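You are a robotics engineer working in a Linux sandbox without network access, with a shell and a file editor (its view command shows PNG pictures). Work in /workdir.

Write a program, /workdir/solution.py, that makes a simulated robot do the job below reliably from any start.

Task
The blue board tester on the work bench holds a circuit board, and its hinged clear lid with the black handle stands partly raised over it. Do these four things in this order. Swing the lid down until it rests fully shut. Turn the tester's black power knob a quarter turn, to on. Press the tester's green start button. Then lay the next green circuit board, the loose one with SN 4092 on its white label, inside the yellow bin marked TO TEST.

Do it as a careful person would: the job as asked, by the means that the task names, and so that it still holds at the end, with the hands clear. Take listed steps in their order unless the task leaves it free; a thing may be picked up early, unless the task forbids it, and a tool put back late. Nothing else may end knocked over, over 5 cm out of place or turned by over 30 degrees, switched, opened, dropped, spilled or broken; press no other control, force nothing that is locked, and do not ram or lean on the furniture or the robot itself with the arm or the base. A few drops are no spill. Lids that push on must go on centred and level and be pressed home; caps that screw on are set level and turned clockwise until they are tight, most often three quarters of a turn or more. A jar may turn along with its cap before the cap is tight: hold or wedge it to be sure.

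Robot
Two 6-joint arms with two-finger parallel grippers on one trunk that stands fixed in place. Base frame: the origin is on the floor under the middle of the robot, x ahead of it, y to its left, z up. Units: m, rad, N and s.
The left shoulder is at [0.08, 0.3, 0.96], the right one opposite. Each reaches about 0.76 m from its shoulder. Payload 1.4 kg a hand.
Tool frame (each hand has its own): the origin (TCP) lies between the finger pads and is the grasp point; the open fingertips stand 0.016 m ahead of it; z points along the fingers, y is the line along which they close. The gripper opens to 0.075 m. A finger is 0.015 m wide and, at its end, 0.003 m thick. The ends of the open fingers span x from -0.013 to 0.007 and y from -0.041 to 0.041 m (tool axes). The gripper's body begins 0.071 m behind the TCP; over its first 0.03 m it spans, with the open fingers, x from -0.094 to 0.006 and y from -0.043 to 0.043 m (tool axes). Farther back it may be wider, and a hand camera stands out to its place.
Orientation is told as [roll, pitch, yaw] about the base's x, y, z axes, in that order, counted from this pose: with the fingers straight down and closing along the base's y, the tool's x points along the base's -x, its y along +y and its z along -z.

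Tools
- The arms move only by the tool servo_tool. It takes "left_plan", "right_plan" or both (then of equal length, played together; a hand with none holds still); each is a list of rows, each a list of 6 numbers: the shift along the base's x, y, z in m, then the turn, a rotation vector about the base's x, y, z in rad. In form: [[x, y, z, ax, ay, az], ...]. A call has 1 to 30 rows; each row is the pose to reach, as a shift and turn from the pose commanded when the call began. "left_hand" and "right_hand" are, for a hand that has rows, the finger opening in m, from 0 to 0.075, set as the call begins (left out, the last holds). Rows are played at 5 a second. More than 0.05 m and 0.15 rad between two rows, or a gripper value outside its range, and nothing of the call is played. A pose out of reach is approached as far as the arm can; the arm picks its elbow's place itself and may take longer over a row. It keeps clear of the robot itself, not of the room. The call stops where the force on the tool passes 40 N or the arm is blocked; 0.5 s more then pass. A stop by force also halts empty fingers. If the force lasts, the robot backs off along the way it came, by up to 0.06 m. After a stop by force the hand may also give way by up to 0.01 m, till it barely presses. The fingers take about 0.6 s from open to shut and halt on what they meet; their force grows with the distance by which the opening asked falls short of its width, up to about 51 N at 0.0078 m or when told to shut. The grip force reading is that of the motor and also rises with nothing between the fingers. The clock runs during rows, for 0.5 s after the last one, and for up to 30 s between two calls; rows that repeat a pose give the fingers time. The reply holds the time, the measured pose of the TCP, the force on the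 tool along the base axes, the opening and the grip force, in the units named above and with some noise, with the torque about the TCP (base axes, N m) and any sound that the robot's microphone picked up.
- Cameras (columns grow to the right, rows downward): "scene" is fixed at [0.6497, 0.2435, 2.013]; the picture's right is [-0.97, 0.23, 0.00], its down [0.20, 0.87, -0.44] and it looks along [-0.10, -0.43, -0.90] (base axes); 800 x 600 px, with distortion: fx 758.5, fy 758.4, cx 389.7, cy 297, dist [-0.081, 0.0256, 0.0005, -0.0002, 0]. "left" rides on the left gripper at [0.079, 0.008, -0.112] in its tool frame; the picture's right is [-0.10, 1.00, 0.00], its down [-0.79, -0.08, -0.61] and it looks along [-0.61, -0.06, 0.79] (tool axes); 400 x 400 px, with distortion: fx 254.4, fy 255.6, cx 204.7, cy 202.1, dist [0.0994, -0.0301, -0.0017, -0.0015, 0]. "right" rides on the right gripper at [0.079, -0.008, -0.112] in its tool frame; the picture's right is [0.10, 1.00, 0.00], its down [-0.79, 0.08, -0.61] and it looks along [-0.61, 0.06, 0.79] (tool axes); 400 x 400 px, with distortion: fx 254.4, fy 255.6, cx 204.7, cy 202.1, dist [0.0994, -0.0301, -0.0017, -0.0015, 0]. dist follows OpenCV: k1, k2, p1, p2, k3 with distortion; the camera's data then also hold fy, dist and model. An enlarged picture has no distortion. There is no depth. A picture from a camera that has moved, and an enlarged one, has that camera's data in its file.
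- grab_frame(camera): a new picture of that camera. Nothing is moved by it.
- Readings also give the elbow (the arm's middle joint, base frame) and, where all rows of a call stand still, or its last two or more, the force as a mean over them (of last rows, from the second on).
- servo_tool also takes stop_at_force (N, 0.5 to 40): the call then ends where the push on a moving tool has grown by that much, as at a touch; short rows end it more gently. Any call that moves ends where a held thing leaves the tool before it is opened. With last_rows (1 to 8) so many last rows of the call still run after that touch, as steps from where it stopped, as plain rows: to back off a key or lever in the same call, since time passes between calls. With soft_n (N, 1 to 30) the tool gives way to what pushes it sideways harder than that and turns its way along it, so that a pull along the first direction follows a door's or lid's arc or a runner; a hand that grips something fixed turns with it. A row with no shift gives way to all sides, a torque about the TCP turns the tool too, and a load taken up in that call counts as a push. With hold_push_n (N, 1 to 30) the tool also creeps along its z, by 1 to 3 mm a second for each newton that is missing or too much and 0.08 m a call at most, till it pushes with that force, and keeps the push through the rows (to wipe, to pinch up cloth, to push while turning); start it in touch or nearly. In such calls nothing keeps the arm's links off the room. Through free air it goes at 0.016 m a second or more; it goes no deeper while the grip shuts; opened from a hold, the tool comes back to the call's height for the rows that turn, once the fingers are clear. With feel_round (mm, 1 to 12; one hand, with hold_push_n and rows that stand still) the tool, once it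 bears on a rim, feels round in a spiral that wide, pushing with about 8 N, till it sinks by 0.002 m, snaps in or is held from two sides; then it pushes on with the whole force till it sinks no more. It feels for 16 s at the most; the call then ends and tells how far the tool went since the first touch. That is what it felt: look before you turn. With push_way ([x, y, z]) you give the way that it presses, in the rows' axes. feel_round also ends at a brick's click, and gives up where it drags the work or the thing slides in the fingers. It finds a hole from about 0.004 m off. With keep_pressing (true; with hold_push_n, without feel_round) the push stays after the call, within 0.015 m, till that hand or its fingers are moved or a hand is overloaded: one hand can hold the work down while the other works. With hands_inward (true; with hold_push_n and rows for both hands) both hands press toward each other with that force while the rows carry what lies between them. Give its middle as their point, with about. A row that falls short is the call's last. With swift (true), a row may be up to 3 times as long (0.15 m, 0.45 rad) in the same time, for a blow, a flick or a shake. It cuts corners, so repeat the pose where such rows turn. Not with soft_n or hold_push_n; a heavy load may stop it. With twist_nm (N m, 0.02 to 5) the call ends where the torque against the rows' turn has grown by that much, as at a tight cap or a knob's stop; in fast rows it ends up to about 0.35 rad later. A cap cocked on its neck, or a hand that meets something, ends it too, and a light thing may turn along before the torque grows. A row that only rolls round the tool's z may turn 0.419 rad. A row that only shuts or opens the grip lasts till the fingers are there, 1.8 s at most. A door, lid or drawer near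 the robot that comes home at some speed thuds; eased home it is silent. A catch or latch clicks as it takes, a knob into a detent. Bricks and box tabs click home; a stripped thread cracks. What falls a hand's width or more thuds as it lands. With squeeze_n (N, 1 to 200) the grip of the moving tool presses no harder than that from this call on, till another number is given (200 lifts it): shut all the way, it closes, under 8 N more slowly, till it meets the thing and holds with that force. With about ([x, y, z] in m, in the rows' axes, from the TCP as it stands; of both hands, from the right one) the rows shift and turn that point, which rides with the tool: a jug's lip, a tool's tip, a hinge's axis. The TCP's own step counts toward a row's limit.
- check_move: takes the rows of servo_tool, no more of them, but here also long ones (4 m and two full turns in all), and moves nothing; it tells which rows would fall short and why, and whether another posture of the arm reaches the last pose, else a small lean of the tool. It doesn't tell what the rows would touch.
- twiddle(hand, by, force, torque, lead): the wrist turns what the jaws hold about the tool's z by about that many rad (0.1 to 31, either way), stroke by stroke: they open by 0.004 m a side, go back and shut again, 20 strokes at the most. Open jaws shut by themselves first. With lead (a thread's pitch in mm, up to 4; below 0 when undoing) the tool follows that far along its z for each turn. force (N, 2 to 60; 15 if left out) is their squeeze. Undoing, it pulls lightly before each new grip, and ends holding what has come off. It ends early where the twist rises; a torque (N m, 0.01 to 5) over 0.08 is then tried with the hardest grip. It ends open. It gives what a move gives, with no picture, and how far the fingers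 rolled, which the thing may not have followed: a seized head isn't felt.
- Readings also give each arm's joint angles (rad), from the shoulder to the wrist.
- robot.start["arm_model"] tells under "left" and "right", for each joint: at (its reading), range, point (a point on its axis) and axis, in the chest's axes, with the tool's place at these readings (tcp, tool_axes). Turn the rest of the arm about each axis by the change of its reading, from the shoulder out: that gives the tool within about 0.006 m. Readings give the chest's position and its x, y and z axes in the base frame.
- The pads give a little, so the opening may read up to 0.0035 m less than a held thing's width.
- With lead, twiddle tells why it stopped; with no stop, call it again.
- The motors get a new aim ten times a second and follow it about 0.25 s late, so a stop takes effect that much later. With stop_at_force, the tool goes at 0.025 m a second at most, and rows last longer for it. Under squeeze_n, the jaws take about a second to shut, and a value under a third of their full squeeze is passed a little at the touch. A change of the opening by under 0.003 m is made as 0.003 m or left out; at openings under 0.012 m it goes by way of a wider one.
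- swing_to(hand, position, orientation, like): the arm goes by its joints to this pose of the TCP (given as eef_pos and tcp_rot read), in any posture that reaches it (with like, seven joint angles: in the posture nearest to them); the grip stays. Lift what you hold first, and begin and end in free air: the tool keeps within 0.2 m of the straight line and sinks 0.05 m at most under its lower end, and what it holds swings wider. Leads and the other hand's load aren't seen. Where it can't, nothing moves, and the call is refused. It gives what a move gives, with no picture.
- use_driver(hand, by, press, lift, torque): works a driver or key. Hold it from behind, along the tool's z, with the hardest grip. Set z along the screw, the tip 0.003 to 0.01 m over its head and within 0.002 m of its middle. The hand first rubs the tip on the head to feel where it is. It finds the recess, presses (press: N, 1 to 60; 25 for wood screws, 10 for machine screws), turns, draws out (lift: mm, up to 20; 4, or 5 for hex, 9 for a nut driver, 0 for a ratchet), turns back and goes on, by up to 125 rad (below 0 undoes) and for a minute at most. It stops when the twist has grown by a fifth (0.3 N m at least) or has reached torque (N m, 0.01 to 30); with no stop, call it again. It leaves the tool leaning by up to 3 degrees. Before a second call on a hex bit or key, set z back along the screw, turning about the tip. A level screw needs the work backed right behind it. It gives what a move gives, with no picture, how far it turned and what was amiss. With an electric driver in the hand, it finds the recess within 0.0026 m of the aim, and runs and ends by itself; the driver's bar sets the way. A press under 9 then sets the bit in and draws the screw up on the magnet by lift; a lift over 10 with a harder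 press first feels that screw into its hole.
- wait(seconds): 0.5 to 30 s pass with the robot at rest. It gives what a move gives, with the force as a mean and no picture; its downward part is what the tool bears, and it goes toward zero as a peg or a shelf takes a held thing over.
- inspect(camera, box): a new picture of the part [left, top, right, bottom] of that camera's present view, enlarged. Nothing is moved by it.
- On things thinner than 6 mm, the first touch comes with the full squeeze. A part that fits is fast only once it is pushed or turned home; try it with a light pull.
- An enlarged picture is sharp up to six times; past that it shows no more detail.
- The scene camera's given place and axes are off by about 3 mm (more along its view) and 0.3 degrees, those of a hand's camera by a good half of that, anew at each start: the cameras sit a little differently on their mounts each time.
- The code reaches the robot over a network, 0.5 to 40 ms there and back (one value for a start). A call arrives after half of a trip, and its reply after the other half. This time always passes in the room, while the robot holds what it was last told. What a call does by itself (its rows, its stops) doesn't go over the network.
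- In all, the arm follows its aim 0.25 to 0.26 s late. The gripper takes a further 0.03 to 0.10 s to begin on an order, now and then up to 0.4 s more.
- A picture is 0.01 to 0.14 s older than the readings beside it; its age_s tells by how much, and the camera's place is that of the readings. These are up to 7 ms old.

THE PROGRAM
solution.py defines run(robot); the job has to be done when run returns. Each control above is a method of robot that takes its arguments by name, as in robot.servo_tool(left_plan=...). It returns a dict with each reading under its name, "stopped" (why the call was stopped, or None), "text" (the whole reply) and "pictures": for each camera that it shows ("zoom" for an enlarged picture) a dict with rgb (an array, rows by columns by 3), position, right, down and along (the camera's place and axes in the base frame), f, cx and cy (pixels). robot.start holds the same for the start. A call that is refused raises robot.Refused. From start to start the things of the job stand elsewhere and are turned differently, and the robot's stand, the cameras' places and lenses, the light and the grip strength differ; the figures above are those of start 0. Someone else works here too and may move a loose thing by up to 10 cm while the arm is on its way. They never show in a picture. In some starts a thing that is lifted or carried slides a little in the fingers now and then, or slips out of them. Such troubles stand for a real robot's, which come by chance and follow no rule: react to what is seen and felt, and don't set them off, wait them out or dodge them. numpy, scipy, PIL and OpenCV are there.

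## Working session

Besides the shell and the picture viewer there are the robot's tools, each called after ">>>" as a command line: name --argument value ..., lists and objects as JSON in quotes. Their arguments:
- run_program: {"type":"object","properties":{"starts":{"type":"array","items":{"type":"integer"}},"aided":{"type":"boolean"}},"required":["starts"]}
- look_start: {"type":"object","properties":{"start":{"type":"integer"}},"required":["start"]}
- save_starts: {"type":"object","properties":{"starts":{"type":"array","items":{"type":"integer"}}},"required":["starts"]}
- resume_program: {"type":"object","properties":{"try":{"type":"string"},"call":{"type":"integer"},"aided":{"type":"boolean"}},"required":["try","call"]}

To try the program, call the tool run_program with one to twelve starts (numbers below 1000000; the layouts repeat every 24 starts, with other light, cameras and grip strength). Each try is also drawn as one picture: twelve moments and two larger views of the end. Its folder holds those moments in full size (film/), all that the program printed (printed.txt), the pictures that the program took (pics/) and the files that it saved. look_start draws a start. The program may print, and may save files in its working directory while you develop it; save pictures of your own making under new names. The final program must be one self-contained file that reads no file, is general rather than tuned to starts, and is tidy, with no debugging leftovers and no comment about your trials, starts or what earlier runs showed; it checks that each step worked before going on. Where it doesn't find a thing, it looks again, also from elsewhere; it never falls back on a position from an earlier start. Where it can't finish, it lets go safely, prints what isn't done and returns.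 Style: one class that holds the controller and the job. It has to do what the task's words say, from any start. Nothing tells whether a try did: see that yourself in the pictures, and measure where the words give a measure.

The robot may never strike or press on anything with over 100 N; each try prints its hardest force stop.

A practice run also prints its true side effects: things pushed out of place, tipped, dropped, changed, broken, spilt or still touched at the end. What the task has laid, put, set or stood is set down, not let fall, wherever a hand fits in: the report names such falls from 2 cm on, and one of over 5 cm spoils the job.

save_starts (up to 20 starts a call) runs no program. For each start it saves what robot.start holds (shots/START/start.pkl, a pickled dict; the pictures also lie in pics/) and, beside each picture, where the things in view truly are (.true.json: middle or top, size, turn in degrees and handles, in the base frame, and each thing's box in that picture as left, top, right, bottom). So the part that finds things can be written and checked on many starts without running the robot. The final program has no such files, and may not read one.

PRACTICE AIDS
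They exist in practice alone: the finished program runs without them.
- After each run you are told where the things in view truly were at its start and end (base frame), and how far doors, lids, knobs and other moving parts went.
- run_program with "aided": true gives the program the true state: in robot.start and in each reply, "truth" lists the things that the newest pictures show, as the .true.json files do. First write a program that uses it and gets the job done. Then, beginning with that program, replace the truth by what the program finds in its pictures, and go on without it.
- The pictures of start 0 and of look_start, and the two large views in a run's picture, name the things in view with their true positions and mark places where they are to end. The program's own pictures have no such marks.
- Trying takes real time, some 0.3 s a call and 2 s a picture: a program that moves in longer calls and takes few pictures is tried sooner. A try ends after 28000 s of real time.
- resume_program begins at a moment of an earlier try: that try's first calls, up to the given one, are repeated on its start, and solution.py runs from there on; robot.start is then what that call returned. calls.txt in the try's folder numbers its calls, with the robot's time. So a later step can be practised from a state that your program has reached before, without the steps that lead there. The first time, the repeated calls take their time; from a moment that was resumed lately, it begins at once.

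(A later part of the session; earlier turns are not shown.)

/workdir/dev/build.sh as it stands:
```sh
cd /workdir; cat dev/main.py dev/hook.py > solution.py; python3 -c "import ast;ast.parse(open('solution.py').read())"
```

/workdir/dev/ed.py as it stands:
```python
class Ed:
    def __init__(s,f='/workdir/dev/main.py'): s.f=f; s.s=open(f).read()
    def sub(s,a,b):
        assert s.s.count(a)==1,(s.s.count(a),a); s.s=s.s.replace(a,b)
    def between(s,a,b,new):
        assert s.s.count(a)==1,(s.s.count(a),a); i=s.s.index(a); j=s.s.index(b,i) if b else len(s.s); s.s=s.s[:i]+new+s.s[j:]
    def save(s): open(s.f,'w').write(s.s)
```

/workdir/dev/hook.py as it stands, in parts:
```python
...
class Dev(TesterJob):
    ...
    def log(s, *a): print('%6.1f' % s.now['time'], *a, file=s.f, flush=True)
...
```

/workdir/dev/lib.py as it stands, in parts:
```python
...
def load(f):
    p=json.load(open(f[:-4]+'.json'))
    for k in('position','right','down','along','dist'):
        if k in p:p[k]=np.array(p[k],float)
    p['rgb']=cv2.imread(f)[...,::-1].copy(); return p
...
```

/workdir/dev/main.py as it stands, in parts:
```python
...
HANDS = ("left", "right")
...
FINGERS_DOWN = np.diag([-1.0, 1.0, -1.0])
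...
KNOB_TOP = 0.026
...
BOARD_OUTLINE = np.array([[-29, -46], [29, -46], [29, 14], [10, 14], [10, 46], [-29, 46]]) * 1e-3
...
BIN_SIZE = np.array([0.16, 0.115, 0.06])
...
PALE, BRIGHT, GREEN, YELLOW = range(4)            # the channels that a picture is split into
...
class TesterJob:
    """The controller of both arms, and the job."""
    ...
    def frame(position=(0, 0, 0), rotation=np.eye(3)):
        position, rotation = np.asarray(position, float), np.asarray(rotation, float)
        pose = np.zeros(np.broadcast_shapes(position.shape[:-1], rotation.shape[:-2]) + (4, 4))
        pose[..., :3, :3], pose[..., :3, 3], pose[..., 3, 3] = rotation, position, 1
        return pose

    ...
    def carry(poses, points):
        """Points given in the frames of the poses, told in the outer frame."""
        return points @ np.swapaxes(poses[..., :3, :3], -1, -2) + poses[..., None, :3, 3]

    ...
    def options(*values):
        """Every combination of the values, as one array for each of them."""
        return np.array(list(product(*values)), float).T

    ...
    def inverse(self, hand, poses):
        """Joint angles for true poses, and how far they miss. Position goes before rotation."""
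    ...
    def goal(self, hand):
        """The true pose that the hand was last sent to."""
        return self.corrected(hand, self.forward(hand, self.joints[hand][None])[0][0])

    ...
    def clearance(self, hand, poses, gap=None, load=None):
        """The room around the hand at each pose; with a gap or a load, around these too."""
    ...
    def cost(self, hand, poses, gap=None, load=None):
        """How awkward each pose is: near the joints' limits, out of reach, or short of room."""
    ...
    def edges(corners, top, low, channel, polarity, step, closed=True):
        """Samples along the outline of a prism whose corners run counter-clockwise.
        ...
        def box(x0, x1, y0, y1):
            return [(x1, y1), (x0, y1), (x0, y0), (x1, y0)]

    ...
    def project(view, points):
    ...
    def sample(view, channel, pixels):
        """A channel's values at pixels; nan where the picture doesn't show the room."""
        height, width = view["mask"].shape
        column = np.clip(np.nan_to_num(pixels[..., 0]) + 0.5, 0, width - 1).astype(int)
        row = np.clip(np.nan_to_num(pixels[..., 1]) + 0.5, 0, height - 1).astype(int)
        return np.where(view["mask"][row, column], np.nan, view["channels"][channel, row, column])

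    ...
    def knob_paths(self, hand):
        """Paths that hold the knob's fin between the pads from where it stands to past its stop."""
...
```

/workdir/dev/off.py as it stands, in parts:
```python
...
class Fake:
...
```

```bash
cd /workdir/dev; python3 - <<'E'
from ed import Ed
e=Ed()
e.sub("# how far friction lets each joint trail its command","# how far each joint trails its command, in rad")
e.sub('"""Boxes, as pose and half size: the tester\'s parts, the row it stands in, the bin\'s walls."""','"""Boxes, as pose and half size: the tester\'s parts, its row, and the bin\'s walls."""')
e.sub('"""Play a path of joint angles with soft starts and stops, leading each joint by its slack."""','"""Play a path of joint angles, easing in and out and leading each joint by its slack."""')
e.sub('"""Learn the joints\' slack from where they stopped, and close in on the goal. In free air."""','"""In free air, learn the joints\' slack from where they stopped and close in on the goal."""')
e.sub('''            hand=hand, position=aim[:3, 3].tolist(), like=np.insert(self.joints[hand], 2, 0).tolist(),
            orientation=Rotation.from_matrix(aim[:3, :3] @ FINGERS_DOWN).as_euler("xyz").tolist())
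''','''            hand=hand, position=aim[:3, 3].tolist(),
            orientation=Rotation.from_matrix(aim[:3, :3] @ FINGERS_DOWN).as_euler("xyz").tolist(),
            like=np.insert(self.joints[hand], 2, 0).tolist())
''')
e.sub('''            pointer=edges(box(0.007, 0.0175, -0.0011, 0.0011), KNOB_TOP, KNOB_TOP, BRIGHT, 1, 0.0005),
''','''            pointer=edges(box(0.007, 0.0175, -0.0011, 0.0011), KNOB_TOP, KNOB_TOP, BRIGHT, 1, 5e-4),
''')
e.sub('''                edges([neck[3], *BOARD_OUTLINE[:4], neck[0]], 0.0016, 0.0008, GREEN, 1, 0.005, False),
''','''                edges(body, 0.0016, 0.0008, GREEN, 1, 0.005, False),
''')
e.sub('''        half_x, half_y, height = BIN_SIZE * [0.5, 0.5, 1]
''','''        body = [neck[3], *BOARD_OUTLINE[:4], neck[0]]
        half_x, half_y, height = BIN_SIZE * [0.5, 0.5, 1]
''')
e.sub('''        between = np.clip(0.5 * (before - after) / np.minimum(before - 2 * peak + after, -1e-6), -1, 1)
''','''        bend = np.minimum(before - 2 * peak + after, -1e-6)
        between = np.clip(0.5 * (before - after) / bend, -1, 1)
''')
e.sub('"""Look for a thing with the scene camera, anywhere or near a guess. True if it was found."""','"""Look for a thing with the scene camera, anywhere or near a guess. True if found."""')
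e.sub('"""The pose at which a hand\'s camera sees a thing, or None. With anywhere, it searches too."""','"""The pose at which a hand\'s camera sees a thing, or None. With anywhere, it searches."""')
e.sub('''        screen = self.options(np.linspace(-0.131, -0.109, 20), np.linspace(-0.039, 0.039, 70), [0]).T
        light = self.sample(view, BRIGHT, self.project(view, self.carry(tester, screen)))
''','''        screen = self.options(np.linspace(-0.131, -0.109, 20), np.linspace(-0.039, 0.039, 70), [0])
        light = self.sample(view, BRIGHT, self.project(view, self.carry(tester, screen.T)))
''')
e.sub('"""Strokes of the shut fingertips: clear of the button, just over it, and pushing it home."""','"""Poses of the shut fingertips: clear of the button, just over it, and pushing it home."""')
e.sub('"""Tool poses on the board\'s connector, with the widths they close on and their penalties."""','"""Tool poses on the board\'s connector, the widths they close on, and their penalties."""')
e.save()
E
cd ..; awk 'length>100{print FILENAME":"NR": "length}' dev/main.py; cp dev/main.py solution.py; python3 -c "import solution"; diff <(cat dev/main_019.py) solution.py | grep -c '^>'; md5sum solution.py
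```

```text
18
49f3799a213ae5b08df7777335c69c2b  solution.py
```

>>> run_program --starts '[1011,2203,3307,4421,5532,6647,7758,8864,9975,10094,11209,12322]'

```text
start 1011: the program ran to its end; ended at 160 s after 92 calls; force stops 0; side effects: none; picture: runs/020_start1011/film.png
truly, at the start (base frame, m): tester lid middle [0.812, -0.25, 1.056], turned to 35.0 degrees (shut 0.0, open 100.0); tester power switch middle [0.647, -0.34, 0.966], turned to 0.0 degrees (shut 0.0, open 90.0); green start button middle [0.645, -0.16, 0.961], slid to -0.0 (shut 0.0, open 0.004); circuit board middle [0.385, 0.092, 0.887], turned -41.0 degrees; test bin top [0.472, -0.235, 0.884], turned -168.0 degrees; to test bin middle [0.472, -0.235, 0.91], turned -168.0 degrees; passed bin middle [0.68, 0.25, 0.91], turned -180.0 degrees; rework bin middle [0.68, 0.385, 0.91], turned -180.0 degrees; circuit board middle [0.668, -0.598, 0.918], turned 179.0 degrees
truly, at the end (base frame, m): tester lid middle [0.793, -0.25, 0.998], turned to 0.0 degrees (shut 0.0, open 100.0); tester power switch middle [0.647, -0.34, 0.966], turned to 89.7 degrees (shut 0.0, open 90.0); green start button middle [0.645, -0.16, 0.961], slid to -0.0 (shut 0.0, open 0.004); circuit board middle [0.457, -0.238, 0.891], turned -167.0 degrees; test bin top [0.472, -0.235, 0.884], turned -168.0 degrees; to test bin middle [0.472, -0.235, 0.91], turned -168.0 degrees
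truly, parts that move: tester lid turns from 0 (shut) to 100 (open) degrees: 35 at the start, -0 to 35 on the way, 0 at the end; tester power switch turns from 0 (shut) to 90 (open) degrees: 0 at the start, 0 to 89.7 on the way, 89.7 at the end; green start button slides from 0 (shut) to 4 (open) mm: -0 at the start, -0 to 4 on the way, -0 at the end; yellow read button slides from 0 (shut) to 4 (open) mm: -0 at the start, -0 to -0 on the way, -0 at the end

start 2203: the program ran to its end; ended at 182 s after 107 calls; force stops 0; side effects: none; picture: runs/020_start2203/film.png
truly, at the start (base frame, m): tester lid middle [0.812, -0.1, 1.056], turned to 35.0 degrees (shut 0.0, open 100.0); tester power switch middle [0.647, -0.19, 0.966], turned to 0.0 degrees (shut 0.0, open 90.0); green start button middle [0.645, -0.01, 0.961], slid to -0.0 (shut 0.0, open 0.004); circuit board middle [0.374, -0.186, 0.887], turned 136.0 degrees; test bin top [0.423, -0.493, 0.884], turned 151.0 degrees; to test bin middle [0.423, -0.493, 0.91], turned 151.0 degrees; passed bin middle [0.68, 0.4, 0.91], turned -180.0 degrees; circuit board middle [0.668, -0.448, 0.918], turned 179.0 degrees; yellow read button middle [0.745, 0.272, 0.914], slid to -0.0 (shut 0.0, open 0.004)
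truly, at the end (base frame, m): tester lid middle [0.793, -0.1, 0.998], turned to -0.0 degrees (shut 0.0, open 100.0); tester power switch middle [0.647, -0.19, 0.966], turned to 90.0 degrees (shut 0.0, open 90.0); green start button middle [0.645, -0.01, 0.961], slid to -0.0 (shut 0.0, open 0.004); circuit board middle [0.441, -0.506, 0.891], turned 60.0 degrees; test bin top [0.423, -0.493, 0.884], turned 151.0 degrees; to test bin middle [0.423, -0.493, 0.91], turned 151.0 degrees
truly, parts that move: tester lid turns from 0 (shut) to 100 (open) degrees: 35 at the start, -0 to 35 on the way, -0 at the end; tester power switch turns from 0 (shut) to 90 (open) degrees: 0 at the start, 0 to 90 on the way, 90 at the end; green start button slides from 0 (shut) to 4 (open) mm: -0 at the start, -0 to 4 on the way, -0 at the end; yellow read button slides from 0 (shut) to 4 (open) mm: -0 at the start, -0 to -0 on the way, -0 at the end

start 3307: the program ran to its end; ended at 161 s after 91 calls; force stops 0; side effects: none; picture: runs/020_start3307/film.png
truly, at the start (base frame, m): tester lid middle [0.812, -0.1, 1.056], turned to 35.0 degrees (shut 0.0, open 100.0); tester power switch middle [0.647, -0.19, 0.966], turned to 0.0 degrees (shut 0.0, open 90.0); green start button middle [0.645, -0.01, 0.961], slid to -0.0 (shut 0.0, open 0.004); circuit board middle [0.374, -0.186, 0.887], turned 136.0 degrees; test bin top [0.423, -0.493, 0.884], turned 151.0 degrees; to test bin middle [0.423, -0.493, 0.91], turned 151.0 degrees; passed bin middle [0.68, 0.4, 0.91], turned -180.0 degrees; circuit board middle [0.668, -0.448, 0.918], turned 179.0 degrees; yellow read button middle [0.745, 0.272, 0.914], slid to -0.0 (shut 0.0, open 0.004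)
truly, at the end (base frame, m): tester lid middle [0.793, -0.1, 0.998], turned to -0.0 degrees (shut 0.0, open 100.0); tester power switch middle [0.647, -0.19, 0.966], turned to 90.0 degrees (shut 0.0, open 90.0); green start button middle [0.645, -0.01, 0.961], slid to -0.0 (shut 0.0, open 0.004); circuit board middle [0.425, -0.499, 0.891], turned -118.0 degrees; test bin top [0.423, -0.493, 0.884], turned 151.0 degrees; to test bin middle [0.423, -0.493, 0.91], turned 151.0 degrees
truly, parts that move: tester lid turns from 0 (shut) to 100 (open) degrees: 35 at the start, -0 to 35 on the way, -0 at the end; tester power switch turns from 0 (shut) to 90 (open) degrees: 0 at the start, 0 to 90 on the way, 90 at the end; green start button slides from 0 (shut) to 4 (open) mm: -0 at the start, -0 to 4 on the way, -0 at the end; yellow read button slides from 0 (shut) to 4 (open) mm: -0 at the start, -0 to -0 on the way, -0 at the end

start 4421: the program ran to its end; ended at 156 s after 91 calls; force stops 0; side effects: none; picture: runs/020_start4421/film.png
truly, at the start (base frame, m): tester lid middle [0.812, 0.15, 1.056], turned to 35.0 degrees (shut 0.0, open 100.0); tester power switch middle [0.647, 0.06, 0.966], turned to 0.0 degrees (shut 0.0, open 90.0); green start button middle [0.645, 0.24, 0.961], slid to -0.0 (shut 0.0, open 0.004); circuit board middle [0.459, 0.179, 0.887], turned -92.0 degrees; test bin top [0.391, -0.079, 0.884], turned 100.0 degrees; to test bin middle [0.391, -0.079, 0.91], turned 100.0 degrees; circuit board middle [0.668, -0.198, 0.918], turned 179.0 degrees; circuit board middle [0.668, -0.31, 0.918], turned 180.0 degrees; circuit board middle [0.668, -0.422, 0.918], turned -180.0 degrees; circuit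 board middle [0.741, -0.198, 0.918], turned -179.0 degrees
truly, at the end (base frame, m): tester lid middle [0.793, 0.15, 0.998], turned to 0.0 degrees (shut 0.0, open 100.0); tester power switch middle [0.647, 0.06, 0.966], turned to 89.6 degrees (shut 0.0, open 90.0); green start button middle [0.645, 0.24, 0.961], slid to -0.0 (shut 0.0, open 0.004); circuit board middle [0.38, -0.067, 0.891], turned -170.0 degrees; test bin top [0.391, -0.079, 0.884], turned 100.0 degrees; white near button middle [0.394, -0.73, 0.904], slid to -0.0 (shut 0.0, open 0.004); black far button middle [0.394, -0.78, 0.904], slid to -0.0 (shut 0.0, open 0.004); drive switch middle [0.495, -0.735, 0.909], turned to 0.0 degrees (shut 0.0, open 90.0); clamp switch middle [0.495, -0.81, 0.909], turned to 0.0 degrees (shut 0.0, open 90.0)
truly, parts that move: tester lid turns from 0 (shut) to 100 (open) degrees: 35 at the start, -0 to 35 on the way, 0 at the end; tester power switch turns from 0 (shut) to 90 (open) degrees: 0 at the start, 0 to 89.6 on the way, 89.6 at the end; green start button slides from 0 (shut) to 4 (open) mm: -0 at the start, -0 to 4 on the way, -0 at the end; yellow read button slides from 0 (shut) to 4 (open) mm: -0 at the start, -0 to -0 on the way, -0 at the end; white near button slides from 0 (shut) to 4 (open) mm: -0 at the start, -0 to -0 on the way, -0 at the end; black far button slides from 0 (shut) to 4 (open) mm: -0 at the start, -0 to -0 on the way, -0 at the end; drive switch turns from 0 (shut) to 90 (open) degrees: 0 at the start, 0 to 0 on the way, 0 at the end; clamp switch turns from 0 (shut) to 90 (open) degrees: 0 at the start, 0 to 0 on the way, 0 at the end

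start 5532: the program ran to its end; ended at 52 s after 34 calls; force stops 0; side effects: none; picture: runs/020_start5532/film.png
truly, at the start (base frame, m): tester lid middle [0.812, 0.15, 1.056], turned to 35.0 degrees (shut 0.0, open 100.0); tester power switch middle [0.647, 0.06, 0.966], turned to 0.0 degrees (shut 0.0, open 90.0); green start button middle [0.645, 0.24, 0.961], slid to -0.0 (shut 0.0, open 0.004); circuit board middle [0.372, -0.02, 0.887], turned -87.0 degrees; test bin top [0.525, -0.06, 0.884], turned 91.0 degrees; to test bin middle [0.525, -0.06, 0.91], turned 91.0 degrees; circuit board middle [0.668, -0.198, 0.918], turned 179.0 degrees
truly, at the end (base frame, m): tester lid middle [0.793, 0.15, 0.998], turned to 0.0 degrees (shut 0.0, open 100.0); tester power switch middle [0.647, 0.06, 0.966], turned to 0.0 degrees (shut 0.0, open 90.0); green start button middle [0.645, 0.24, 0.961], slid to -0.0 (shut 0.0, open 0.004); circuit board middle [0.372, -0.02, 0.887], turned -87.0 degrees; test bin top [0.525, -0.06, 0.884], turned 91.0 degrees; white near button middle [0.394, -0.73, 0.904], slid to -0.0 (shut 0.0, open 0.004); black far button middle [0.394, -0.78, 0.904], slid to -0.0 (shut 0.0, open 0.004); drive switch middle [0.495, -0.735, 0.909], turned to 0.0 degrees (shut 0.0, open 90.0)
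truly, parts that move: tester lid turns from 0 (shut) to 100 (open) degrees: 35 at the start, -0 to 35 on the way, 0 at the end; tester power switch turns from 0 (shut) to 90 (open) degrees: 0 at the start, 0 to 0 on the way, 0 at the end; green start button slides from 0 (shut) to 4 (open) mm: -0 at the start, -0 to -0 on the way, -0 at the end; yellow read button slides from 0 (shut) to 4 (open) mm: -0 at the start, -0 to -0 on the way, -0 at the end; white near button slides from 0 (shut) to 4 (open) mm: -0 at the start, -0 to -0 on the way, -0 at the end; black far button slides from 0 (shut) to 4 (open) mm: -0 at the start, -0 to -0 on the way, -0 at the end; drive switch turns from 0 (shut) to 90 (open) degrees: 0 at the start, 0 to 0 on the way, 0 at the end
Trouble: the knob is out of reach.
Trouble: the knob is out of reach.
Trouble: the knob is out of reach.
Trouble: the knob is out of reach.
Trouble: the knob is out of reach.
Not done: turn the power knob on; press the start button; lay the board in the bin.

start 6647: the program ran to its end; ended at 197 s after 111 calls; force stops 0; side effects: none; picture: runs/020_start6647/film.png
truly, at the start (base frame, m): tester lid middle [0.812, -0.1, 1.056], turned to 35.0 degrees (shut 0.0, open 100.0); tester power switch middle [0.647, -0.19, 0.966], turned to 0.0 degrees (shut 0.0, open 90.0); green start button middle [0.645, -0.01, 0.961], slid to -0.0 (shut 0.0, open 0.004); circuit board middle [0.54, -0.002, 0.887], turned 119.0 degrees; test bin top [0.414, -0.184, 0.884], turned 48.0 degrees; to test bin middle [0.414, -0.184, 0.91], turned 48.0 degrees; circuit board middle [0.668, -0.448, 0.918], turned 179.0 degrees; passed bin middle [0.68, 0.4, 0.91], turned -180.0 degrees; circuit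 board middle [0.668, -0.56, 0.918], turned 180.0 degrees; yellow read button middle [0.745, 0.272, 0.914], slid to -0.0 (shut 0.0, open 0.004)
truly, at the end (base frame, m): tester lid middle [0.793, -0.1, 0.998], turned to -0.0 degrees (shut 0.0, open 100.0); tester power switch middle [0.647, -0.19, 0.966], turned to 90.0 degrees (shut 0.0, open 90.0); green start button middle [0.645, -0.01, 0.961], slid to -0.0 (shut 0.0, open 0.004); circuit board middle [0.426, -0.18, 0.891], turned 138.0 degrees; test bin top [0.414, -0.184, 0.884], turned 48.0 degrees; to test bin middle [0.414, -0.184, 0.91], turned 48.0 degrees
truly, parts that move: tester lid turns from 0 (shut) to 100 (open) degrees: 35 at the start, -0 to 35 on the way, -0 at the end; tester power switch turns from 0 (shut) to 90 (open) degrees: 0 at the start, 0 to 90 on the way, 90 at the end; green start button slides from 0 (shut) to 4 (open) mm: -0 at the start, -0 to 4 on the way, -0 at the end; yellow read button slides from 0 (shut) to 4 (open) mm: -0 at the start, -0 to -0 on the way, -0 at the end

start 7758: the program ran to its end; ended at 156 s after 92 calls; force stops 0; side effects: none; picture: runs/020_start7758/film.png
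truly, at the start (base frame, m): tester lid middle [0.812, 0.15, 1.056], turned to 35.0 degrees (shut 0.0, open 100.0); tester power switch middle [0.647, 0.06, 0.966], turned to 0.0 degrees (shut 0.0, open 90.0); green start button middle [0.645, 0.24, 0.961], slid to -0.0 (shut 0.0, open 0.004); circuit board middle [0.445, 0.292, 0.887], turned -160.0 degrees; test bin top [0.398, 0.083, 0.884], turned 65.0 degrees; to test bin middle [0.398, 0.083, 0.91], turned 65.0 degrees; circuit board middle [0.668, -0.198, 0.918], turned 179.0 degrees; circuit board middle [0.668, -0.31, 0.918], turned 180.0 degrees; circuit board middle [0.668, -0.422, 0.918], turned -180.0 degrees
truly, at the end (base frame, m): tester lid middle [0.793, 0.15, 0.998], turned to 0.0 degrees (shut 0.0, open 100.0); tester power switch middle [0.647, 0.06, 0.966], turned to 90.0 degrees (shut 0.0, open 90.0); green start button middle [0.645, 0.24, 0.961], slid to -0.0 (shut 0.0, open 0.004); circuit board middle [0.41, 0.104, 0.891], turned 154.0 degrees; test bin top [0.398, 0.083, 0.884], turned 65.0 degrees; white near button middle [0.394, -0.73, 0.904], slid to -0.0 (shut 0.0, open 0.004); black far button middle [0.394, -0.78, 0.904], slid to -0.0 (shut 0.0, open 0.004); drive switch middle [0.495, -0.735, 0.909], turned to 0.0 degrees (shut 0.0, open 90.0); to test bin middle [0.398, 0.083, 0.91], turned 65.0 degrees; clamp switch middle [0.495, -0.81, 0.909], turned to 0.0 degrees (shut 0.0, open 90.0)
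truly, parts that move: tester lid turns from 0 (shut) to 100 (open) degrees: 35 at the start, -0 to 35 on the way, 0 at the end; tester power switch turns from 0 (shut) to 90 (open) degrees: 0 at the start, 0 to 90 on the way, 90 at the end; green start button slides from 0 (shut) to 4 (open) mm: -0 at the start, -0 to 4 on the way, -0 at the end; yellow read button slides from 0 (shut) to 4 (open) mm: -0 at the start, -0 to -0 on the way, -0 at the end; white near button slides from 0 (shut) to 4 (open) mm: -0 at the start, -0 to -0 on the way, -0 at the end; black far button slides from 0 (shut) to 4 (open) mm: -0 at the start, -0 to -0 on the way, -0 at the end; drive switch turns from 0 (shut) to 90 (open) degrees: 0 at the start, 0 to 0 on the way, 0 at the end; clamp switch turns from 0 (shut) to 90 (open) degrees: 0 at the start, 0 to 0 on the way, 0 at the end

start 8864: the program ran to its end; ended at 186 s after 107 calls; force stops 0; side effects: none; picture: runs/020_start8864/film.png
truly, at the start (base frame, m): tester lid middle [0.812, -0.25, 1.056], turned to 35.0 degrees (shut 0.0, open 100.0); tester power switch middle [0.647, -0.34, 0.966], turned to 0.0 degrees (shut 0.0, open 90.0); green start button middle [0.645, -0.16, 0.961], slid to -0.0 (shut 0.0, open 0.004); circuit board middle [0.482, 0.104, 0.887], turned -73.0 degrees; test bin top [0.492, -0.138, 0.884], turned -16.0 degrees; to test bin middle [0.492, -0.138, 0.91], turned -16.0 degrees; passed bin middle [0.68, 0.25, 0.91], turned -180.0 degrees; rework bin middle [0.68, 0.385, 0.91], turned -180.0 degrees
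truly, at the end (base frame, m): tester lid middle [0.793, -0.25, 0.998], turned to -0.0 degrees (shut 0.0, open 100.0); tester power switch middle [0.647, -0.34, 0.966], turned to 90.0 degrees (shut 0.0, open 90.0); green start button middle [0.645, -0.16, 0.961], slid to -0.0 (shut 0.0, open 0.004); circuit board middle [0.508, -0.134, 0.891], turned -16.0 degrees; test bin top [0.492, -0.138, 0.884], turned -15.0 degrees
truly, parts that move: tester lid turns from 0 (shut) to 100 (open) degrees: 35 at the start, -0 to 35 on the way, -0 at the end; tester power switch turns from 0 (shut) to 90 (open) degrees: 0 at the start, 0 to 90 on the way, 90 at the end; green start button slides from 0 (shut) to 4 (open) mm: -0 at the start, -0 to 4 on the way, -0 at the end; yellow read button slides from 0 (shut) to 4 (open) mm: -0 at the start, -0 to -0 on the way, -0 at the end

start 9975: the program ran to its end; ended at 159 s after 95 calls; force stops 0; side effects: none; picture: runs/020_start9975/film.png
truly, at the start (base frame, m): tester lid middle [0.812, -0.25, 1.056], turned to 35.0 degrees (shut 0.0, open 100.0); tester power switch middle [0.647, -0.34, 0.966], turned to 0.0 degrees (shut 0.0, open 90.0); green start button middle [0.645, -0.16, 0.961], slid to -0.0 (shut 0.0, open 0.004); circuit board middle [0.443, 0.059, 0.887], turned -39.0 degrees; test bin top [0.529, -0.344, 0.884], turned 98.0 degrees; to test bin middle [0.529, -0.344, 0.91], turned 98.0 degrees; passed bin middle [0.68, 0.25, 0.91], turned -180.0 degrees; rework bin middle [0.68, 0.385, 0.91], turned -180.0 degrees
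truly, at the end (base frame, m): tester lid middle [0.793, -0.25, 0.998], turned to 0.0 degrees (shut 0.0, open 100.0); tester power switch middle [0.647, -0.34, 0.966], turned to 89.7 degrees (shut 0.0, open 90.0); green start button middle [0.645, -0.16, 0.961], slid to -0.0 (shut 0.0, open 0.004); circuit board middle [0.539, -0.37, 0.891], turned -82.0 degrees; test bin top [0.529, -0.344, 0.884], turned 98.0 degrees; to test bin middle [0.529, -0.344, 0.91], turned 98.0 degrees
truly, parts that move: tester lid turns from 0 (shut) to 100 (open) degrees: 35 at the start, -0 to 35 on the way, 0 at the end; tester power switch turns from 0 (shut) to 90 (open) degrees: 0 at the start, 0 to 89.7 on the way, 89.7 at the end; green start button slides from 0 (shut) to 4 (open) mm: -0 at the start, -0 to 4 on the way, -0 at the end; yellow read button slides from 0 (shut) to 4 (open) mm: -0 at the start, -0 to -0 on the way, -0 at the end

start 10094: the program ran to its end; ended at 156 s after 92 calls; force stops 0; side effects: none; picture: runs/020_start10094/film.png
truly, at the start (base frame, m): tester lid middle [0.812, -0.25, 1.056], turned to 35.0 degrees (shut 0.0, open 100.0); tester power switch middle [0.647, -0.34, 0.966], turned to 0.0 degrees (shut 0.0, open 90.0); green start button middle [0.645, -0.16, 0.961], slid to -0.0 (shut 0.0, open 0.004); circuit board middle [0.373, -0.072, 0.887], turned 179.0 degrees; test bin top [0.468, -0.288, 0.884], turned 138.0 degrees; to test bin middle [0.468, -0.288, 0.91], turned 138.0 degrees; passed bin middle [0.68, 0.25, 0.91], turned -180.0 degrees; rework bin middle [0.68, 0.385, 0.91], turned -180.0 degrees
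truly, at the end (base frame, m): tester lid middle [0.793, -0.25, 0.998], turned to 0.0 degrees (shut 0.0, open 100.0); tester power switch middle [0.647, -0.34, 0.966], turned to 89.8 degrees (shut 0.0, open 90.0); green start button middle [0.645, -0.16, 0.961], slid to -0.0 (shut 0.0, open 0.004); circuit board middle [0.463, -0.289, 0.891], turned -132.0 degrees; test bin top [0.468, -0.288, 0.884], turned 138.0 degrees; to test bin middle [0.468, -0.288, 0.91], turned 138.0 degrees
truly, parts that move: tester lid turns from 0 (shut) to 100 (open) degrees: 35 at the start, -0 to 35 on the way, 0 at the end; tester power switch turns from 0 (shut) to 90 (open) degrees: 0 at the start, 0 to 89.8 on the way, 89.8 at the end; green start button slides from 0 (shut) to 4 (open) mm: -0 at the start, -0 to 4 on the way, -0 at the end; yellow read button slides from 0 (shut) to 4 (open) mm: -0 at the start, -0 to -0 on the way, -0 at the end

start 11209: the program ran to its end; ended at 159 s after 93 calls; force stops 0; side effects: none; picture: runs/020_start11209/film.png
truly, at the start (base frame, m): tester lid middle [0.812, 0.15, 1.056], turned to 35.0 degrees (shut 0.0, open 100.0); tester power switch middle [0.647, 0.06, 0.966], turned to 0.0 degrees (shut 0.0, open 90.0); green start button middle [0.645, 0.24, 0.961], slid to -0.0 (shut 0.0, open 0.004); circuit board middle [0.473, 0.091, 0.887], turned 18.0 degrees; test bin top [0.446, -0.207, 0.884], turned -22.0 degrees; to test bin middle [0.446, -0.207, 0.91], turned -22.0 degrees; white near button middle [0.394, -0.73, 0.904], slid to -0.0 (shut 0.0, open 0.004); circuit board middle [0.668, -0.422, 0.918], turned -180.0 degrees; circuit board middle [0.668, -0.31, 0.918], turned 180.0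 degrees; drive switch middle [0.495, -0.735, 0.909], turned to 0.0 degrees (shut 0.0, open 90.0); circuit board middle [0.668, -0.534, 0.918], turned -180.0 degrees; black far button middle [0.394, -0.78, 0.904], slid to -0.0 (shut 0.0, open 0.004); circuit board middle [0.668, -0.198, 0.918], turned 179.0 degrees
truly, at the end (base frame, m): tester lid middle [0.793, 0.15, 0.998], turned to 0.0 degrees (shut 0.0, open 100.0); tester power switch middle [0.647, 0.06, 0.966], turned to 89.8 degrees (shut 0.0, open 90.0); green start button middle [0.645, 0.24, 0.961], slid to -0.0 (shut 0.0, open 0.004); circuit board middle [0.473, -0.19, 0.891], turned 72.0 degrees; test bin top [0.45, -0.205, 0.884], turned -22.0 degrees; white near button middle [0.394, -0.73, 0.904], slid to -0.0 (shut 0.0, open 0.004); to test bin middle [0.45, -0.205, 0.91], turned -22.0 degrees; black far button middle [0.394, -0.78, 0.904], slid to -0.0 (shut 0.0, open 0.004); drive switch middle [0.495, -0.735, 0.909], turned to 0.0 degrees (shut 0.0, open 90.0)
truly, parts that move: tester lid turns from 0 (shut) to 100 (open) degrees: 35 at the start, -0 to 35 on the way, 0 at the end; tester power switch turns from 0 (shut) to 90 (open) degrees: 0 at the start, 0 to 89.8 on the way, 89.8 at the end; green start button slides from 0 (shut) to 4 (open) mm: -0 at the start, -0 to 4 on the way, -0 at the end; white near button slides from 0 (shut) to 4 (open) mm: -0 at the start, -0 to -0 on the way, -0 at the end; drive switch turns from 0 (shut) to 90 (open) degrees: 0 at the start, 0 to 0 on the way, 0 at the end; black far button slides from 0 (shut) to 4 (open) mm: -0 at the start, -0 to -0 on the way, -0 at the end; clamp switch turns from 0 (shut) to 90 (open) degrees: 0 at the start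, 0 to 0 on the way, 0 at the end; yellow read button slides from 0 (shut) to 4 (open) mm: -0 at the start, -0 to -0 on the way, -0 at the end

start 12322: the program ran to its end; ended at 157 s after 92 calls; force stops 0; side effects: none; picture: runs/020_start12322/film.png
truly, at the start (base frame, m): tester lid middle [0.812, 0.15, 1.056], turned to 35.0 degrees (shut 0.0, open 100.0); tester power switch middle [0.647, 0.06, 0.966], turned to 0.0 degrees (shut 0.0, open 90.0); green start button middle [0.645, 0.24, 0.961], slid to -0.0 (shut 0.0, open 0.004); circuit board middle [0.379, 0.255, 0.887], turned -24.0 degrees; test bin top [0.455, -0.076, 0.884], turned -173.0 degrees; to test bin middle [0.455, -0.076, 0.91], turned -173.0 degrees; circuit board middle [0.668, -0.198, 0.918], turned 179.0 degrees; circuit board middle [0.668, -0.31, 0.918], turned 180.0 degrees; circuit board middle [0.668, -0.422, 0.918], turned -180.0 degrees
truly, at the end (base frame, m): tester lid middle [0.793, 0.15, 0.998], turned to 0.0 degrees (shut 0.0, open 100.0); tester power switch middle [0.647, 0.06, 0.966], turned to 89.5 degrees (shut 0.0, open 90.0); green start button middle [0.645, 0.24, 0.961], slid to -0.0 (shut 0.0, open 0.004); circuit board middle [0.433, -0.105, 0.891], turned -80.0 degrees; test bin top [0.457, -0.079, 0.884], turned -173.0 degrees; white near button middle [0.394, -0.73, 0.904], slid to -0.0 (shut 0.0, open 0.004); black far button middle [0.394, -0.78, 0.904], slid to -0.0 (shut 0.0, open 0.004); drive switch middle [0.495, -0.735, 0.909], turned to 0.0 degrees (shut 0.0, open 90.0); clamp switch middle [0.495, -0.81, 0.909], turned to 0.0 degrees (shut 0.0, open 90.0)
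truly, parts that move: tester lid turns from 0 (shut) to 100 (open) degrees: 35 at the start, -0 to 35 on the way, 0 at the end; tester power switch turns from 0 (shut) to 90 (open) degrees: 0 at the start, 0 to 89.5 on the way, 89.5 at the end; green start button slides from 0 (shut) to 4 (open) mm: -0 at the start, -0 to 4 on the way, -0 at the end; white near button slides from 0 (shut) to 4 (open) mm: -0 at the start, -0 to -0 on the way, -0 at the end; black far button slides from 0 (shut) to 4 (open) mm: -0 at the start, -0 to -0 on the way, -0 at the end; drive switch turns from 0 (shut) to 90 (open) degrees: 0 at the start, 0 to 0 on the way, 0 at the end; clamp switch turns from 0 (shut) to 90 (open) degrees: 0 at the start, 0 to 0 on the way, 0 at the end
```

```bash
cd /workdir; cp dev/main.py dev/main_020.py; bash dev/build.sh; for s in 2203 6647 8864; do grep -c . runs/020_start$s/calls.txt; grep -i "left the tool\|stopped" runs/020_start$s/calls.txt | cut -c1-200; done; sed -n 20,24p runs/020_start2203/calls.txt | cut -c1-200
```

```text
107
111
107
20 38.5 s servo_tool
21 40.8 s servo_tool
22 42.9 s servo_tool
23 45.7 s servo_tool
24 45.7 s grab_frame
```

>>> run_program --starts '[5532,11209,12322]' --aided true

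```text
start 5532: the program ran to its end; ended at 53 s after 34 calls; force stops 0; side effects: none; picture: runs/021_start5532/film.png
truly, at the start (base frame, m): tester lid middle [0.812, 0.15, 1.056], turned to 35.0 degrees (shut 0.0, open 100.0); tester power switch middle [0.647, 0.06, 0.966], turned to 0.0 degrees (shut 0.0, open 90.0); green start button middle [0.645, 0.24, 0.961], slid to -0.0 (shut 0.0, open 0.004); circuit board middle [0.372, -0.02, 0.887], turned -87.0 degrees; test bin top [0.525, -0.06, 0.884], turned 91.0 degrees; to test bin middle [0.525, -0.06, 0.91], turned 91.0 degrees; circuit board middle [0.668, -0.198, 0.918], turned 179.0 degrees
truly, at the end (base frame, m): tester lid middle [0.793, 0.15, 0.998], turned to -0.0 degrees (shut 0.0, open 100.0); tester power switch middle [0.647, 0.06, 0.966], turned to 0.0 degrees (shut 0.0, open 90.0); green start button middle [0.645, 0.24, 0.961], slid to -0.0 (shut 0.0, open 0.004); circuit board middle [0.372, -0.02, 0.887], turned -87.0 degrees; test bin top [0.525, -0.06, 0.884], turned 91.0 degrees; white near button middle [0.394, -0.73, 0.904], slid to -0.0 (shut 0.0, open 0.004); black far button middle [0.394, -0.78, 0.904], slid to -0.0 (shut 0.0, open 0.004); drive switch middle [0.495, -0.735, 0.909], turned to 0.0 degrees (shut 0.0, open 90.0)
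truly, parts that move: tester lid turns from 0 (shut) to 100 (open) degrees: 35 at the start, -0 to 35 on the way, -0 at the end; tester power switch turns from 0 (shut) to 90 (open) degrees: 0 at the start, 0 to 0 on the way, 0 at the end; green start button slides from 0 (shut) to 4 (open) mm: -0 at the start, -0 to -0 on the way, -0 at the end; yellow read button slides from 0 (shut) to 4 (open) mm: -0 at the start, -0 to -0 on the way, -0 at the end; white near button slides from 0 (shut) to 4 (open) mm: -0 at the start, -0 to -0 on the way, -0 at the end; black far button slides from 0 (shut) to 4 (open) mm: -0 at the start, -0 to -0 on the way, -0 at the end; drive switch turns from 0 (shut) to 90 (open) degrees: 0 at the start, 0 to 0 on the way, 0 at the end
Trouble: the knob is out of reach.
Trouble: the knob is out of reach.
Trouble: the knob is out of reach.
Trouble: the knob is out of reach.
Trouble: the knob is out of reach.
Not done: turn the power knob on; press the start button; lay the board in the bin.
sim 50 s real 110 s

start 11209: the program ran to its end; ended at 192 s after 109 calls; force stops 0; side effects: none; picture: runs/021_start11209/film.png
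truly, at the start (base frame, m): tester lid middle [0.812, 0.15, 1.056], turned to 35.0 degrees (shut 0.0, open 100.0); tester power switch middle [0.647, 0.06, 0.966], turned to 0.0 degrees (shut 0.0, open 90.0); green start button middle [0.645, 0.24, 0.961], slid to -0.0 (shut 0.0, open 0.004); circuit board middle [0.473, 0.091, 0.887], turned 18.0 degrees; test bin top [0.446, -0.207, 0.884], turned -22.0 degrees; to test bin middle [0.446, -0.207, 0.91], turned -22.0 degrees; white near button middle [0.394, -0.73, 0.904], slid to -0.0 (shut 0.0, open 0.004); circuit board middle [0.668, -0.422, 0.918], turned -180.0 degrees; circuit board middle [0.668, -0.31, 0.918], turned 180.0 degrees; drive switch middle [0.495, -0.735, 0.909], turned to 0.0 degrees (shut 0.0, open 90.0); circuit board middle [0.668, -0.534, 0.918], turned -180.0 degrees; black far button middle [0.394, -0.78, 0.904], slid to -0.0 (shut 0.0, open 0.004); circuit board middle [0.668, -0.198, 0.918], turned 179.0 degrees
truly, at the end (base frame, m): tester lid middle [0.793, 0.15, 0.998], turned to 0.0 degrees (shut 0.0, open 100.0); tester power switch middle [0.647, 0.06, 0.966], turned to 90.0 degrees (shut 0.0, open 90.0); green start button middle [0.645, 0.24, 0.961], slid to -0.0 (shut 0.0, open 0.004); circuit board middle [0.475, -0.192, 0.891], turned 72.0 degrees; test bin top [0.45, -0.205, 0.884], turned -22.0 degrees; white near button middle [0.394, -0.73, 0.904], slid to -0.0 (shut 0.0, open 0.004); black far button middle [0.394, -0.78, 0.904], slid to -0.0 (shut 0.0, open 0.004); to test bin middle [0.45, -0.205, 0.91], turned -22.0 degrees; drive switch middle [0.495, -0.735, 0.909], turned to 0.0 degrees (shut 0.0, open 90.0)
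truly, parts that move: tester lid turns from 0 (shut) to 100 (open) degrees: 35 at the start, -0 to 35 on the way, 0 at the end; tester power switch turns from 0 (shut) to 90 (open) degrees: 0 at the start, 0 to 90 on the way, 90 at the end; green start button slides from 0 (shut) to 4 (open) mm: -0 at the start, -0 to 4 on the way, -0 at the end; white near button slides from 0 (shut) to 4 (open) mm: -0 at the start, -0 to -0 on the way, -0 at the end; drive switch turns from 0 (shut) to 90 (open) degrees: 0 at the start, 0 to 0 on the way, 0 at the end; black far button slides from 0 (shut) to 4 (open) mm: -0 at the start, -0 to -0 on the way, -0 at the end; clamp switch turns from 0 (shut) to 90 (open) degrees: 0 at the start, 0 to 0 on the way, 0 at the end; yellow read button slides from 0 (shut) to 4 (open) mm: -0 at the start, -0 to -0 on the way, -0 at the end
sim 191 s real 354 s

start 12322: the program ran to its end; ended at 158 s after 93 calls; force stops 0; side effects: none; picture: runs/021_start12322/film.png
truly, at the start (base frame, m): tester lid middle [0.812, 0.15, 1.056], turned to 35.0 degrees (shut 0.0, open 100.0); tester power switch middle [0.647, 0.06, 0.966], turned to 0.0 degrees (shut 0.0, open 90.0); green start button middle [0.645, 0.24, 0.961], slid to -0.0 (shut 0.0, open 0.004); circuit board middle [0.379, 0.255, 0.887], turned -24.0 degrees; test bin top [0.455, -0.076, 0.884], turned -173.0 degrees; to test bin middle [0.455, -0.076, 0.91], turned -173.0 degrees; circuit board middle [0.668, -0.198, 0.918], turned 179.0 degrees; circuit board middle [0.668, -0.31, 0.918], turned 180.0 degrees; circuit board middle [0.668, -0.422, 0.918], turned -180.0 degrees
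truly, at the end (base frame, m): tester lid middle [0.793, 0.15, 0.998], turned to -0.0 degrees (shut 0.0, open 100.0); tester power switch middle [0.647, 0.06, 0.966], turned to 89.7 degrees (shut 0.0, open 90.0); green start button middle [0.645, 0.24, 0.961], slid to -0.0 (shut 0.0, open 0.004); circuit board middle [0.435, -0.102, 0.891], turned -81.0 degrees; test bin top [0.455, -0.076, 0.884], turned -173.0 degrees; white near button middle [0.394, -0.73, 0.904], slid to -0.0 (shut 0.0, open 0.004); black far button middle [0.394, -0.78, 0.904], slid to -0.0 (shut 0.0, open 0.004); drive switch middle [0.495, -0.735, 0.909], turned to 0.0 degrees (shut 0.0, open 90.0); clamp switch middle [0.495, -0.81, 0.909], turned to 0.0 degrees (shut 0.0, open 90.0)
truly, parts that move: tester lid turns from 0 (shut) to 100 (open) degrees: 35 at the start, -0 to 35 on the way, -0 at the end; tester power switch turns from 0 (shut) to 90 (open) degrees: 0 at the start, 0 to 89.7 on the way, 89.7 at the end; green start button slides from 0 (shut) to 4 (open) mm: -0 at the start, -0 to 4 on the way, -0 at the end; white near button slides from 0 (shut) to 4 (open) mm: -0 at the start, -0 to -0 on the way, -0 at the end; black far button slides from 0 (shut) to 4 (open) mm: -0 at the start, -0 to -0 on the way, -0 at the end; drive switch turns from 0 (shut) to 90 (open) degrees: 0 at the start, 0 to 0 on the way, 0 at the end; clamp switch turns from 0 (shut) to 90 (open) degrees: 0 at the start, 0 to 0 on the way, 0 at the end
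sim 157 s real 299 s
```

```bash
cd /workdir; grep "FIT\|ERROR\|ANGLE" runs/021_start5532/log.txt | cut -c1-150 | head -12; cat > dev/p4.py <<'E'
from off import *
import re
F=pickle.load(open('../runs/021_start5532/fit_06.pkl','rb'))
J=TesterJob(Fake(12)); J.things=F['things']
e=[l for l in open('../runs/021_start5532/log.txt') if 'ERROR' in l][-1]; a,b=[np.array(x.split(),float) for x in re.findall(r'\[(.*?)\]',e)]
o=J.options((40, 47, 54), (-10, 5, 20, 35), (0, 10, 20, 27, 31, 35))
for nm,err in(('zero',np.eye(4)),('measured',J.frame(a/1e3,Rotation.from_rotvec(np.radians(b)).as_matrix()))):
  for h in HANDS:
    J.error[h]=err; p,pen=J.knob_paths(h); c=J.cost(h,p); t=c.max(1)+pen; i=t.argmin(); q,m=J.inverse(h,p[i])
    print(nm,h,'%.1f'%t[i],o[:,i],c[i],(m*1e3).round(1).max(),'elbow %.2f'%q[:,2].min(),'room',(J.clearance(h,p[i])*1e3).round().min())
E
cd dev; python3 p4.py; cd ..; grep -A12 "BINMOVED" runs/021_start11209/log.txt | cut -c1-200 | head -12; grep "FIT.* bin\|FIT.* board" runs/021_start11209/log.txt | cut -c1-150 | tail -12
```

```text
  13.6   FIT 1 tester None seen 1.00 m 0.92 d [ 2.7  1.3 -0.0] [-0.1  0.0  0.1] at [756.1 142.2 955.0] 0.1
  13.6   FIT 2 bin None seen 1.00 m 0.95 d [ 2.3 -0.5 -2.1] [ 0.0  0.0 -0.5] at [521.1 -67.5 877.8] -88.8
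  13.6   ANGLE 3 lid 34.5 score 0.39
  22.1   FIT 4 tester left seen 1.00 m 0.82 d [ 9.8  9.1 -6.2] [ 0.6  1.4 -1.0] at [762.3 147.9 941.7] -0.9
  22.1   ERROR True [-9.8 -9.2  6.1] [-0.6 -1.4  1.0]
  22.1   ANGLE 5 lid 34.5 score 0.74
  43.6   FIT 6 tester left seen 1.00 m 0.84 d [ 1.3  1.7 -0.4] [ 0.0 -0.1  0.4] at [758.0 145.8 955.1] 0.5
  43.6   ERROR True [-11.1 -10.9   6.5] [-0.6 -1.3  0.6]
  43.6   ANGLE 7 lid 0.0 score 2.03
  43.6   ANGLE 8 handle -0.5 score 1.28
  43.6   ANGLE 9 pointer 2.0 score 2.97
  50.3   ANGLE 10 pointer 2.0 score 2.97
zero left 4.7 [54.0 35.0 35.0] [0.1 0.1 0.2 0.2 0.2 0.1 0.1 0.0 0.0 0.0 0.0 0.1 0.3 1.4] 0.0 elbow 0.48 room 21.0
zero right 95.0 [54.0 35.0 27.0] [16.1 22.7 29.4 35.9 42.3 49.0 56.2 64.7 68.2 71.3 75.1 80.4 86.4 92.9] 59.2 elbow 0.35 room 15.0
measured left 15.1 [54.0 20.0 31.0] [ 0.3  0.8  2.6  5.2  7.3  8.7  9.4  9.6  9.5  9.5  9.8 10.7 11.0 12.1] 6.7 elbow 0.35 room 26.0
measured right 280.0 [54.0 35.0 31.0] [ 27.4 211.8 238.4 259.6 277.3  59.6  65.7  67.8  70.0  72.8  76.6  81.8  88.0  94.5] 183.5 elbow 0.35 room 18.0
 172.6   BINMOVED False
 172.6   FIT 32 board right seen 0.61 m 0.75 d [-3.3  0.4  1.3] [-2.2 -2.2 -5.1] at [ 453.5 -222.3  969.8] 62.3
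 174.8 r transit/put_down n 7 p [ 432.3 -201.1  982.6] err [-0.7  0.2 -0.9] r0.3 F [-5  1 -2] gap 16.2    (0.0, 90.0, -0.0, [0.471, -0.193, 0.975], 74.0, 13)
 174.8   SLACK [[-5, -13, -14, -5, -11, -9], [2, 13, 4, 8, 9, 4]]
 177.9 r line/put_down n 13 p [ 436.6 -201.0  903.6] err [3.6 0.3 5.1] r1.0 F [-1  0  5] gap 16.2    (0.0, 90.0, -0.0, [0.476, -0.191, 0.898], 74.0, 12)
 180.2 r grip/let_go n 6 p [ 436.6 -200.7  904.1] err [3.6 0.6 5.6] r1.1 F [1 0 0] gap 32.1    (0.0, 90.0, -0.0, [0.475, -0.192, 0.891], 72.0, 0)
 182.3 r line/lift n 8 p [ 433.7 -202.5  995.0] err [ 0.7 -1.2  1.5] r0.6 F [-5  0 -3] gap 32.1    (0.0, 90.0, -0.0, [0.475, -0.192, 0.891], 72.0, 0)
 186.5 r transit/park n 18 p [ 352.6 -392.0 1012.8] err [138.2  91.7  -6.3] r63.2 F [ 3 -2  2] gap 32.1    (0.0, 90.0, -0.0, [0.475, -0.192, 0.891], 72.0, 0)
 190.6 r transit/park n 18 p [ 213.1 -484.2 1020.8] err [-1.3 -0.5  1.7] r0.4 F [ 2 -1  1] gap 32.1    (0.0, 90.0, -0.0, [0.475, -0.192, 0.891], 72.0, 0)
 191.3   FIT 33 bin None seen 1.00 m 1.00 d [-0.5 -0.6 -1.1] [ 0.0 -0.1  0.4] at [ 447.9 -209.5  877.8] 158.2
 191.3   FIT 34 board None seen 0.73 m 0.96 d [-1.7  1.6  1.2] [0.0 0.0 0.8] at [ 473.0 -196.1  884.1] 72.3
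 128.3   FIT 23 board right seen 0.73 m 0.59 d [34.7 -0.6  5.9] [-3.4  2.5  2.9] at [504.1  84.8 885.1] 21.2
 128.3   FIT 24 board right seen 0.80 m 0.60 d [ 5.3  0.4 -0.9] [-0.9  0.7 -0.2] at [529.7  81.9 877.4] 28.2
 142.0   FIT 25 bin None seen 1.00 m 1.00 d [-1.5 -0.7 -1.1] [ 0.0 -0.1  1.1] at [ 444.0 -211.4  877.7] 157.8
 142.0   FIT 26 board None seen 0.78 m 0.94 d [-1.2 -0.5 -0.1] [0.0 0.0 0.5] at [524.3  83.3 878.8] 29.3
 153.9   FIT 27 board right seen 0.78 m 0.84 d [2.9 7.4 6.8] [ 0.9 -2.5  0.9] at [531.4  93.7 889.4] 30.3
 153.9   FIT 28 board right seen 0.78 m 0.81 d [-18.2  -6.7   5.2] [ 0.8 -2.5 -1.2] at [532.2  94.0 889.0] 30.0
 158.2   FIT 29 board right seen 0.78 m 0.83 d [2.0 1.9 2.0] [-0.5 -0.0 -0.5] at [526.0  84.5 881.1] 28.8
 158.2   FIT 30 board right seen 0.85 m 0.82 d [-1.7  2.4  2.1] [-0.4 -0.0 -1.8] at [526.0  84.5 881.1] 28.9
 168.0   FIT 31 board right seen 0.61 m 0.76 d [-5.0 -0.5  2.4] [ 0.2 -0.1 -1.0] at [517.5  83.5 958.6] 28.8
 172.6   FIT 32 board right seen 0.61 m 0.75 d [-3.3  0.4  1.3] [-2.2 -2.2 -5.1] at [ 453.5 -222.3  969.8] 62.3
 191.3   FIT 33 bin None seen 1.00 m 1.00 d [-0.5 -0.6 -1.1] [ 0.0 -0.1  0.4] at [ 447.9 -209.5  877.8] 158.2
 191.3   FIT 34 board None seen 0.73 m 0.96 d [-1.7  1.6  1.2] [0.0 0.0 0.8] at [ 473.0 -196.1  884.1] 72.3
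```

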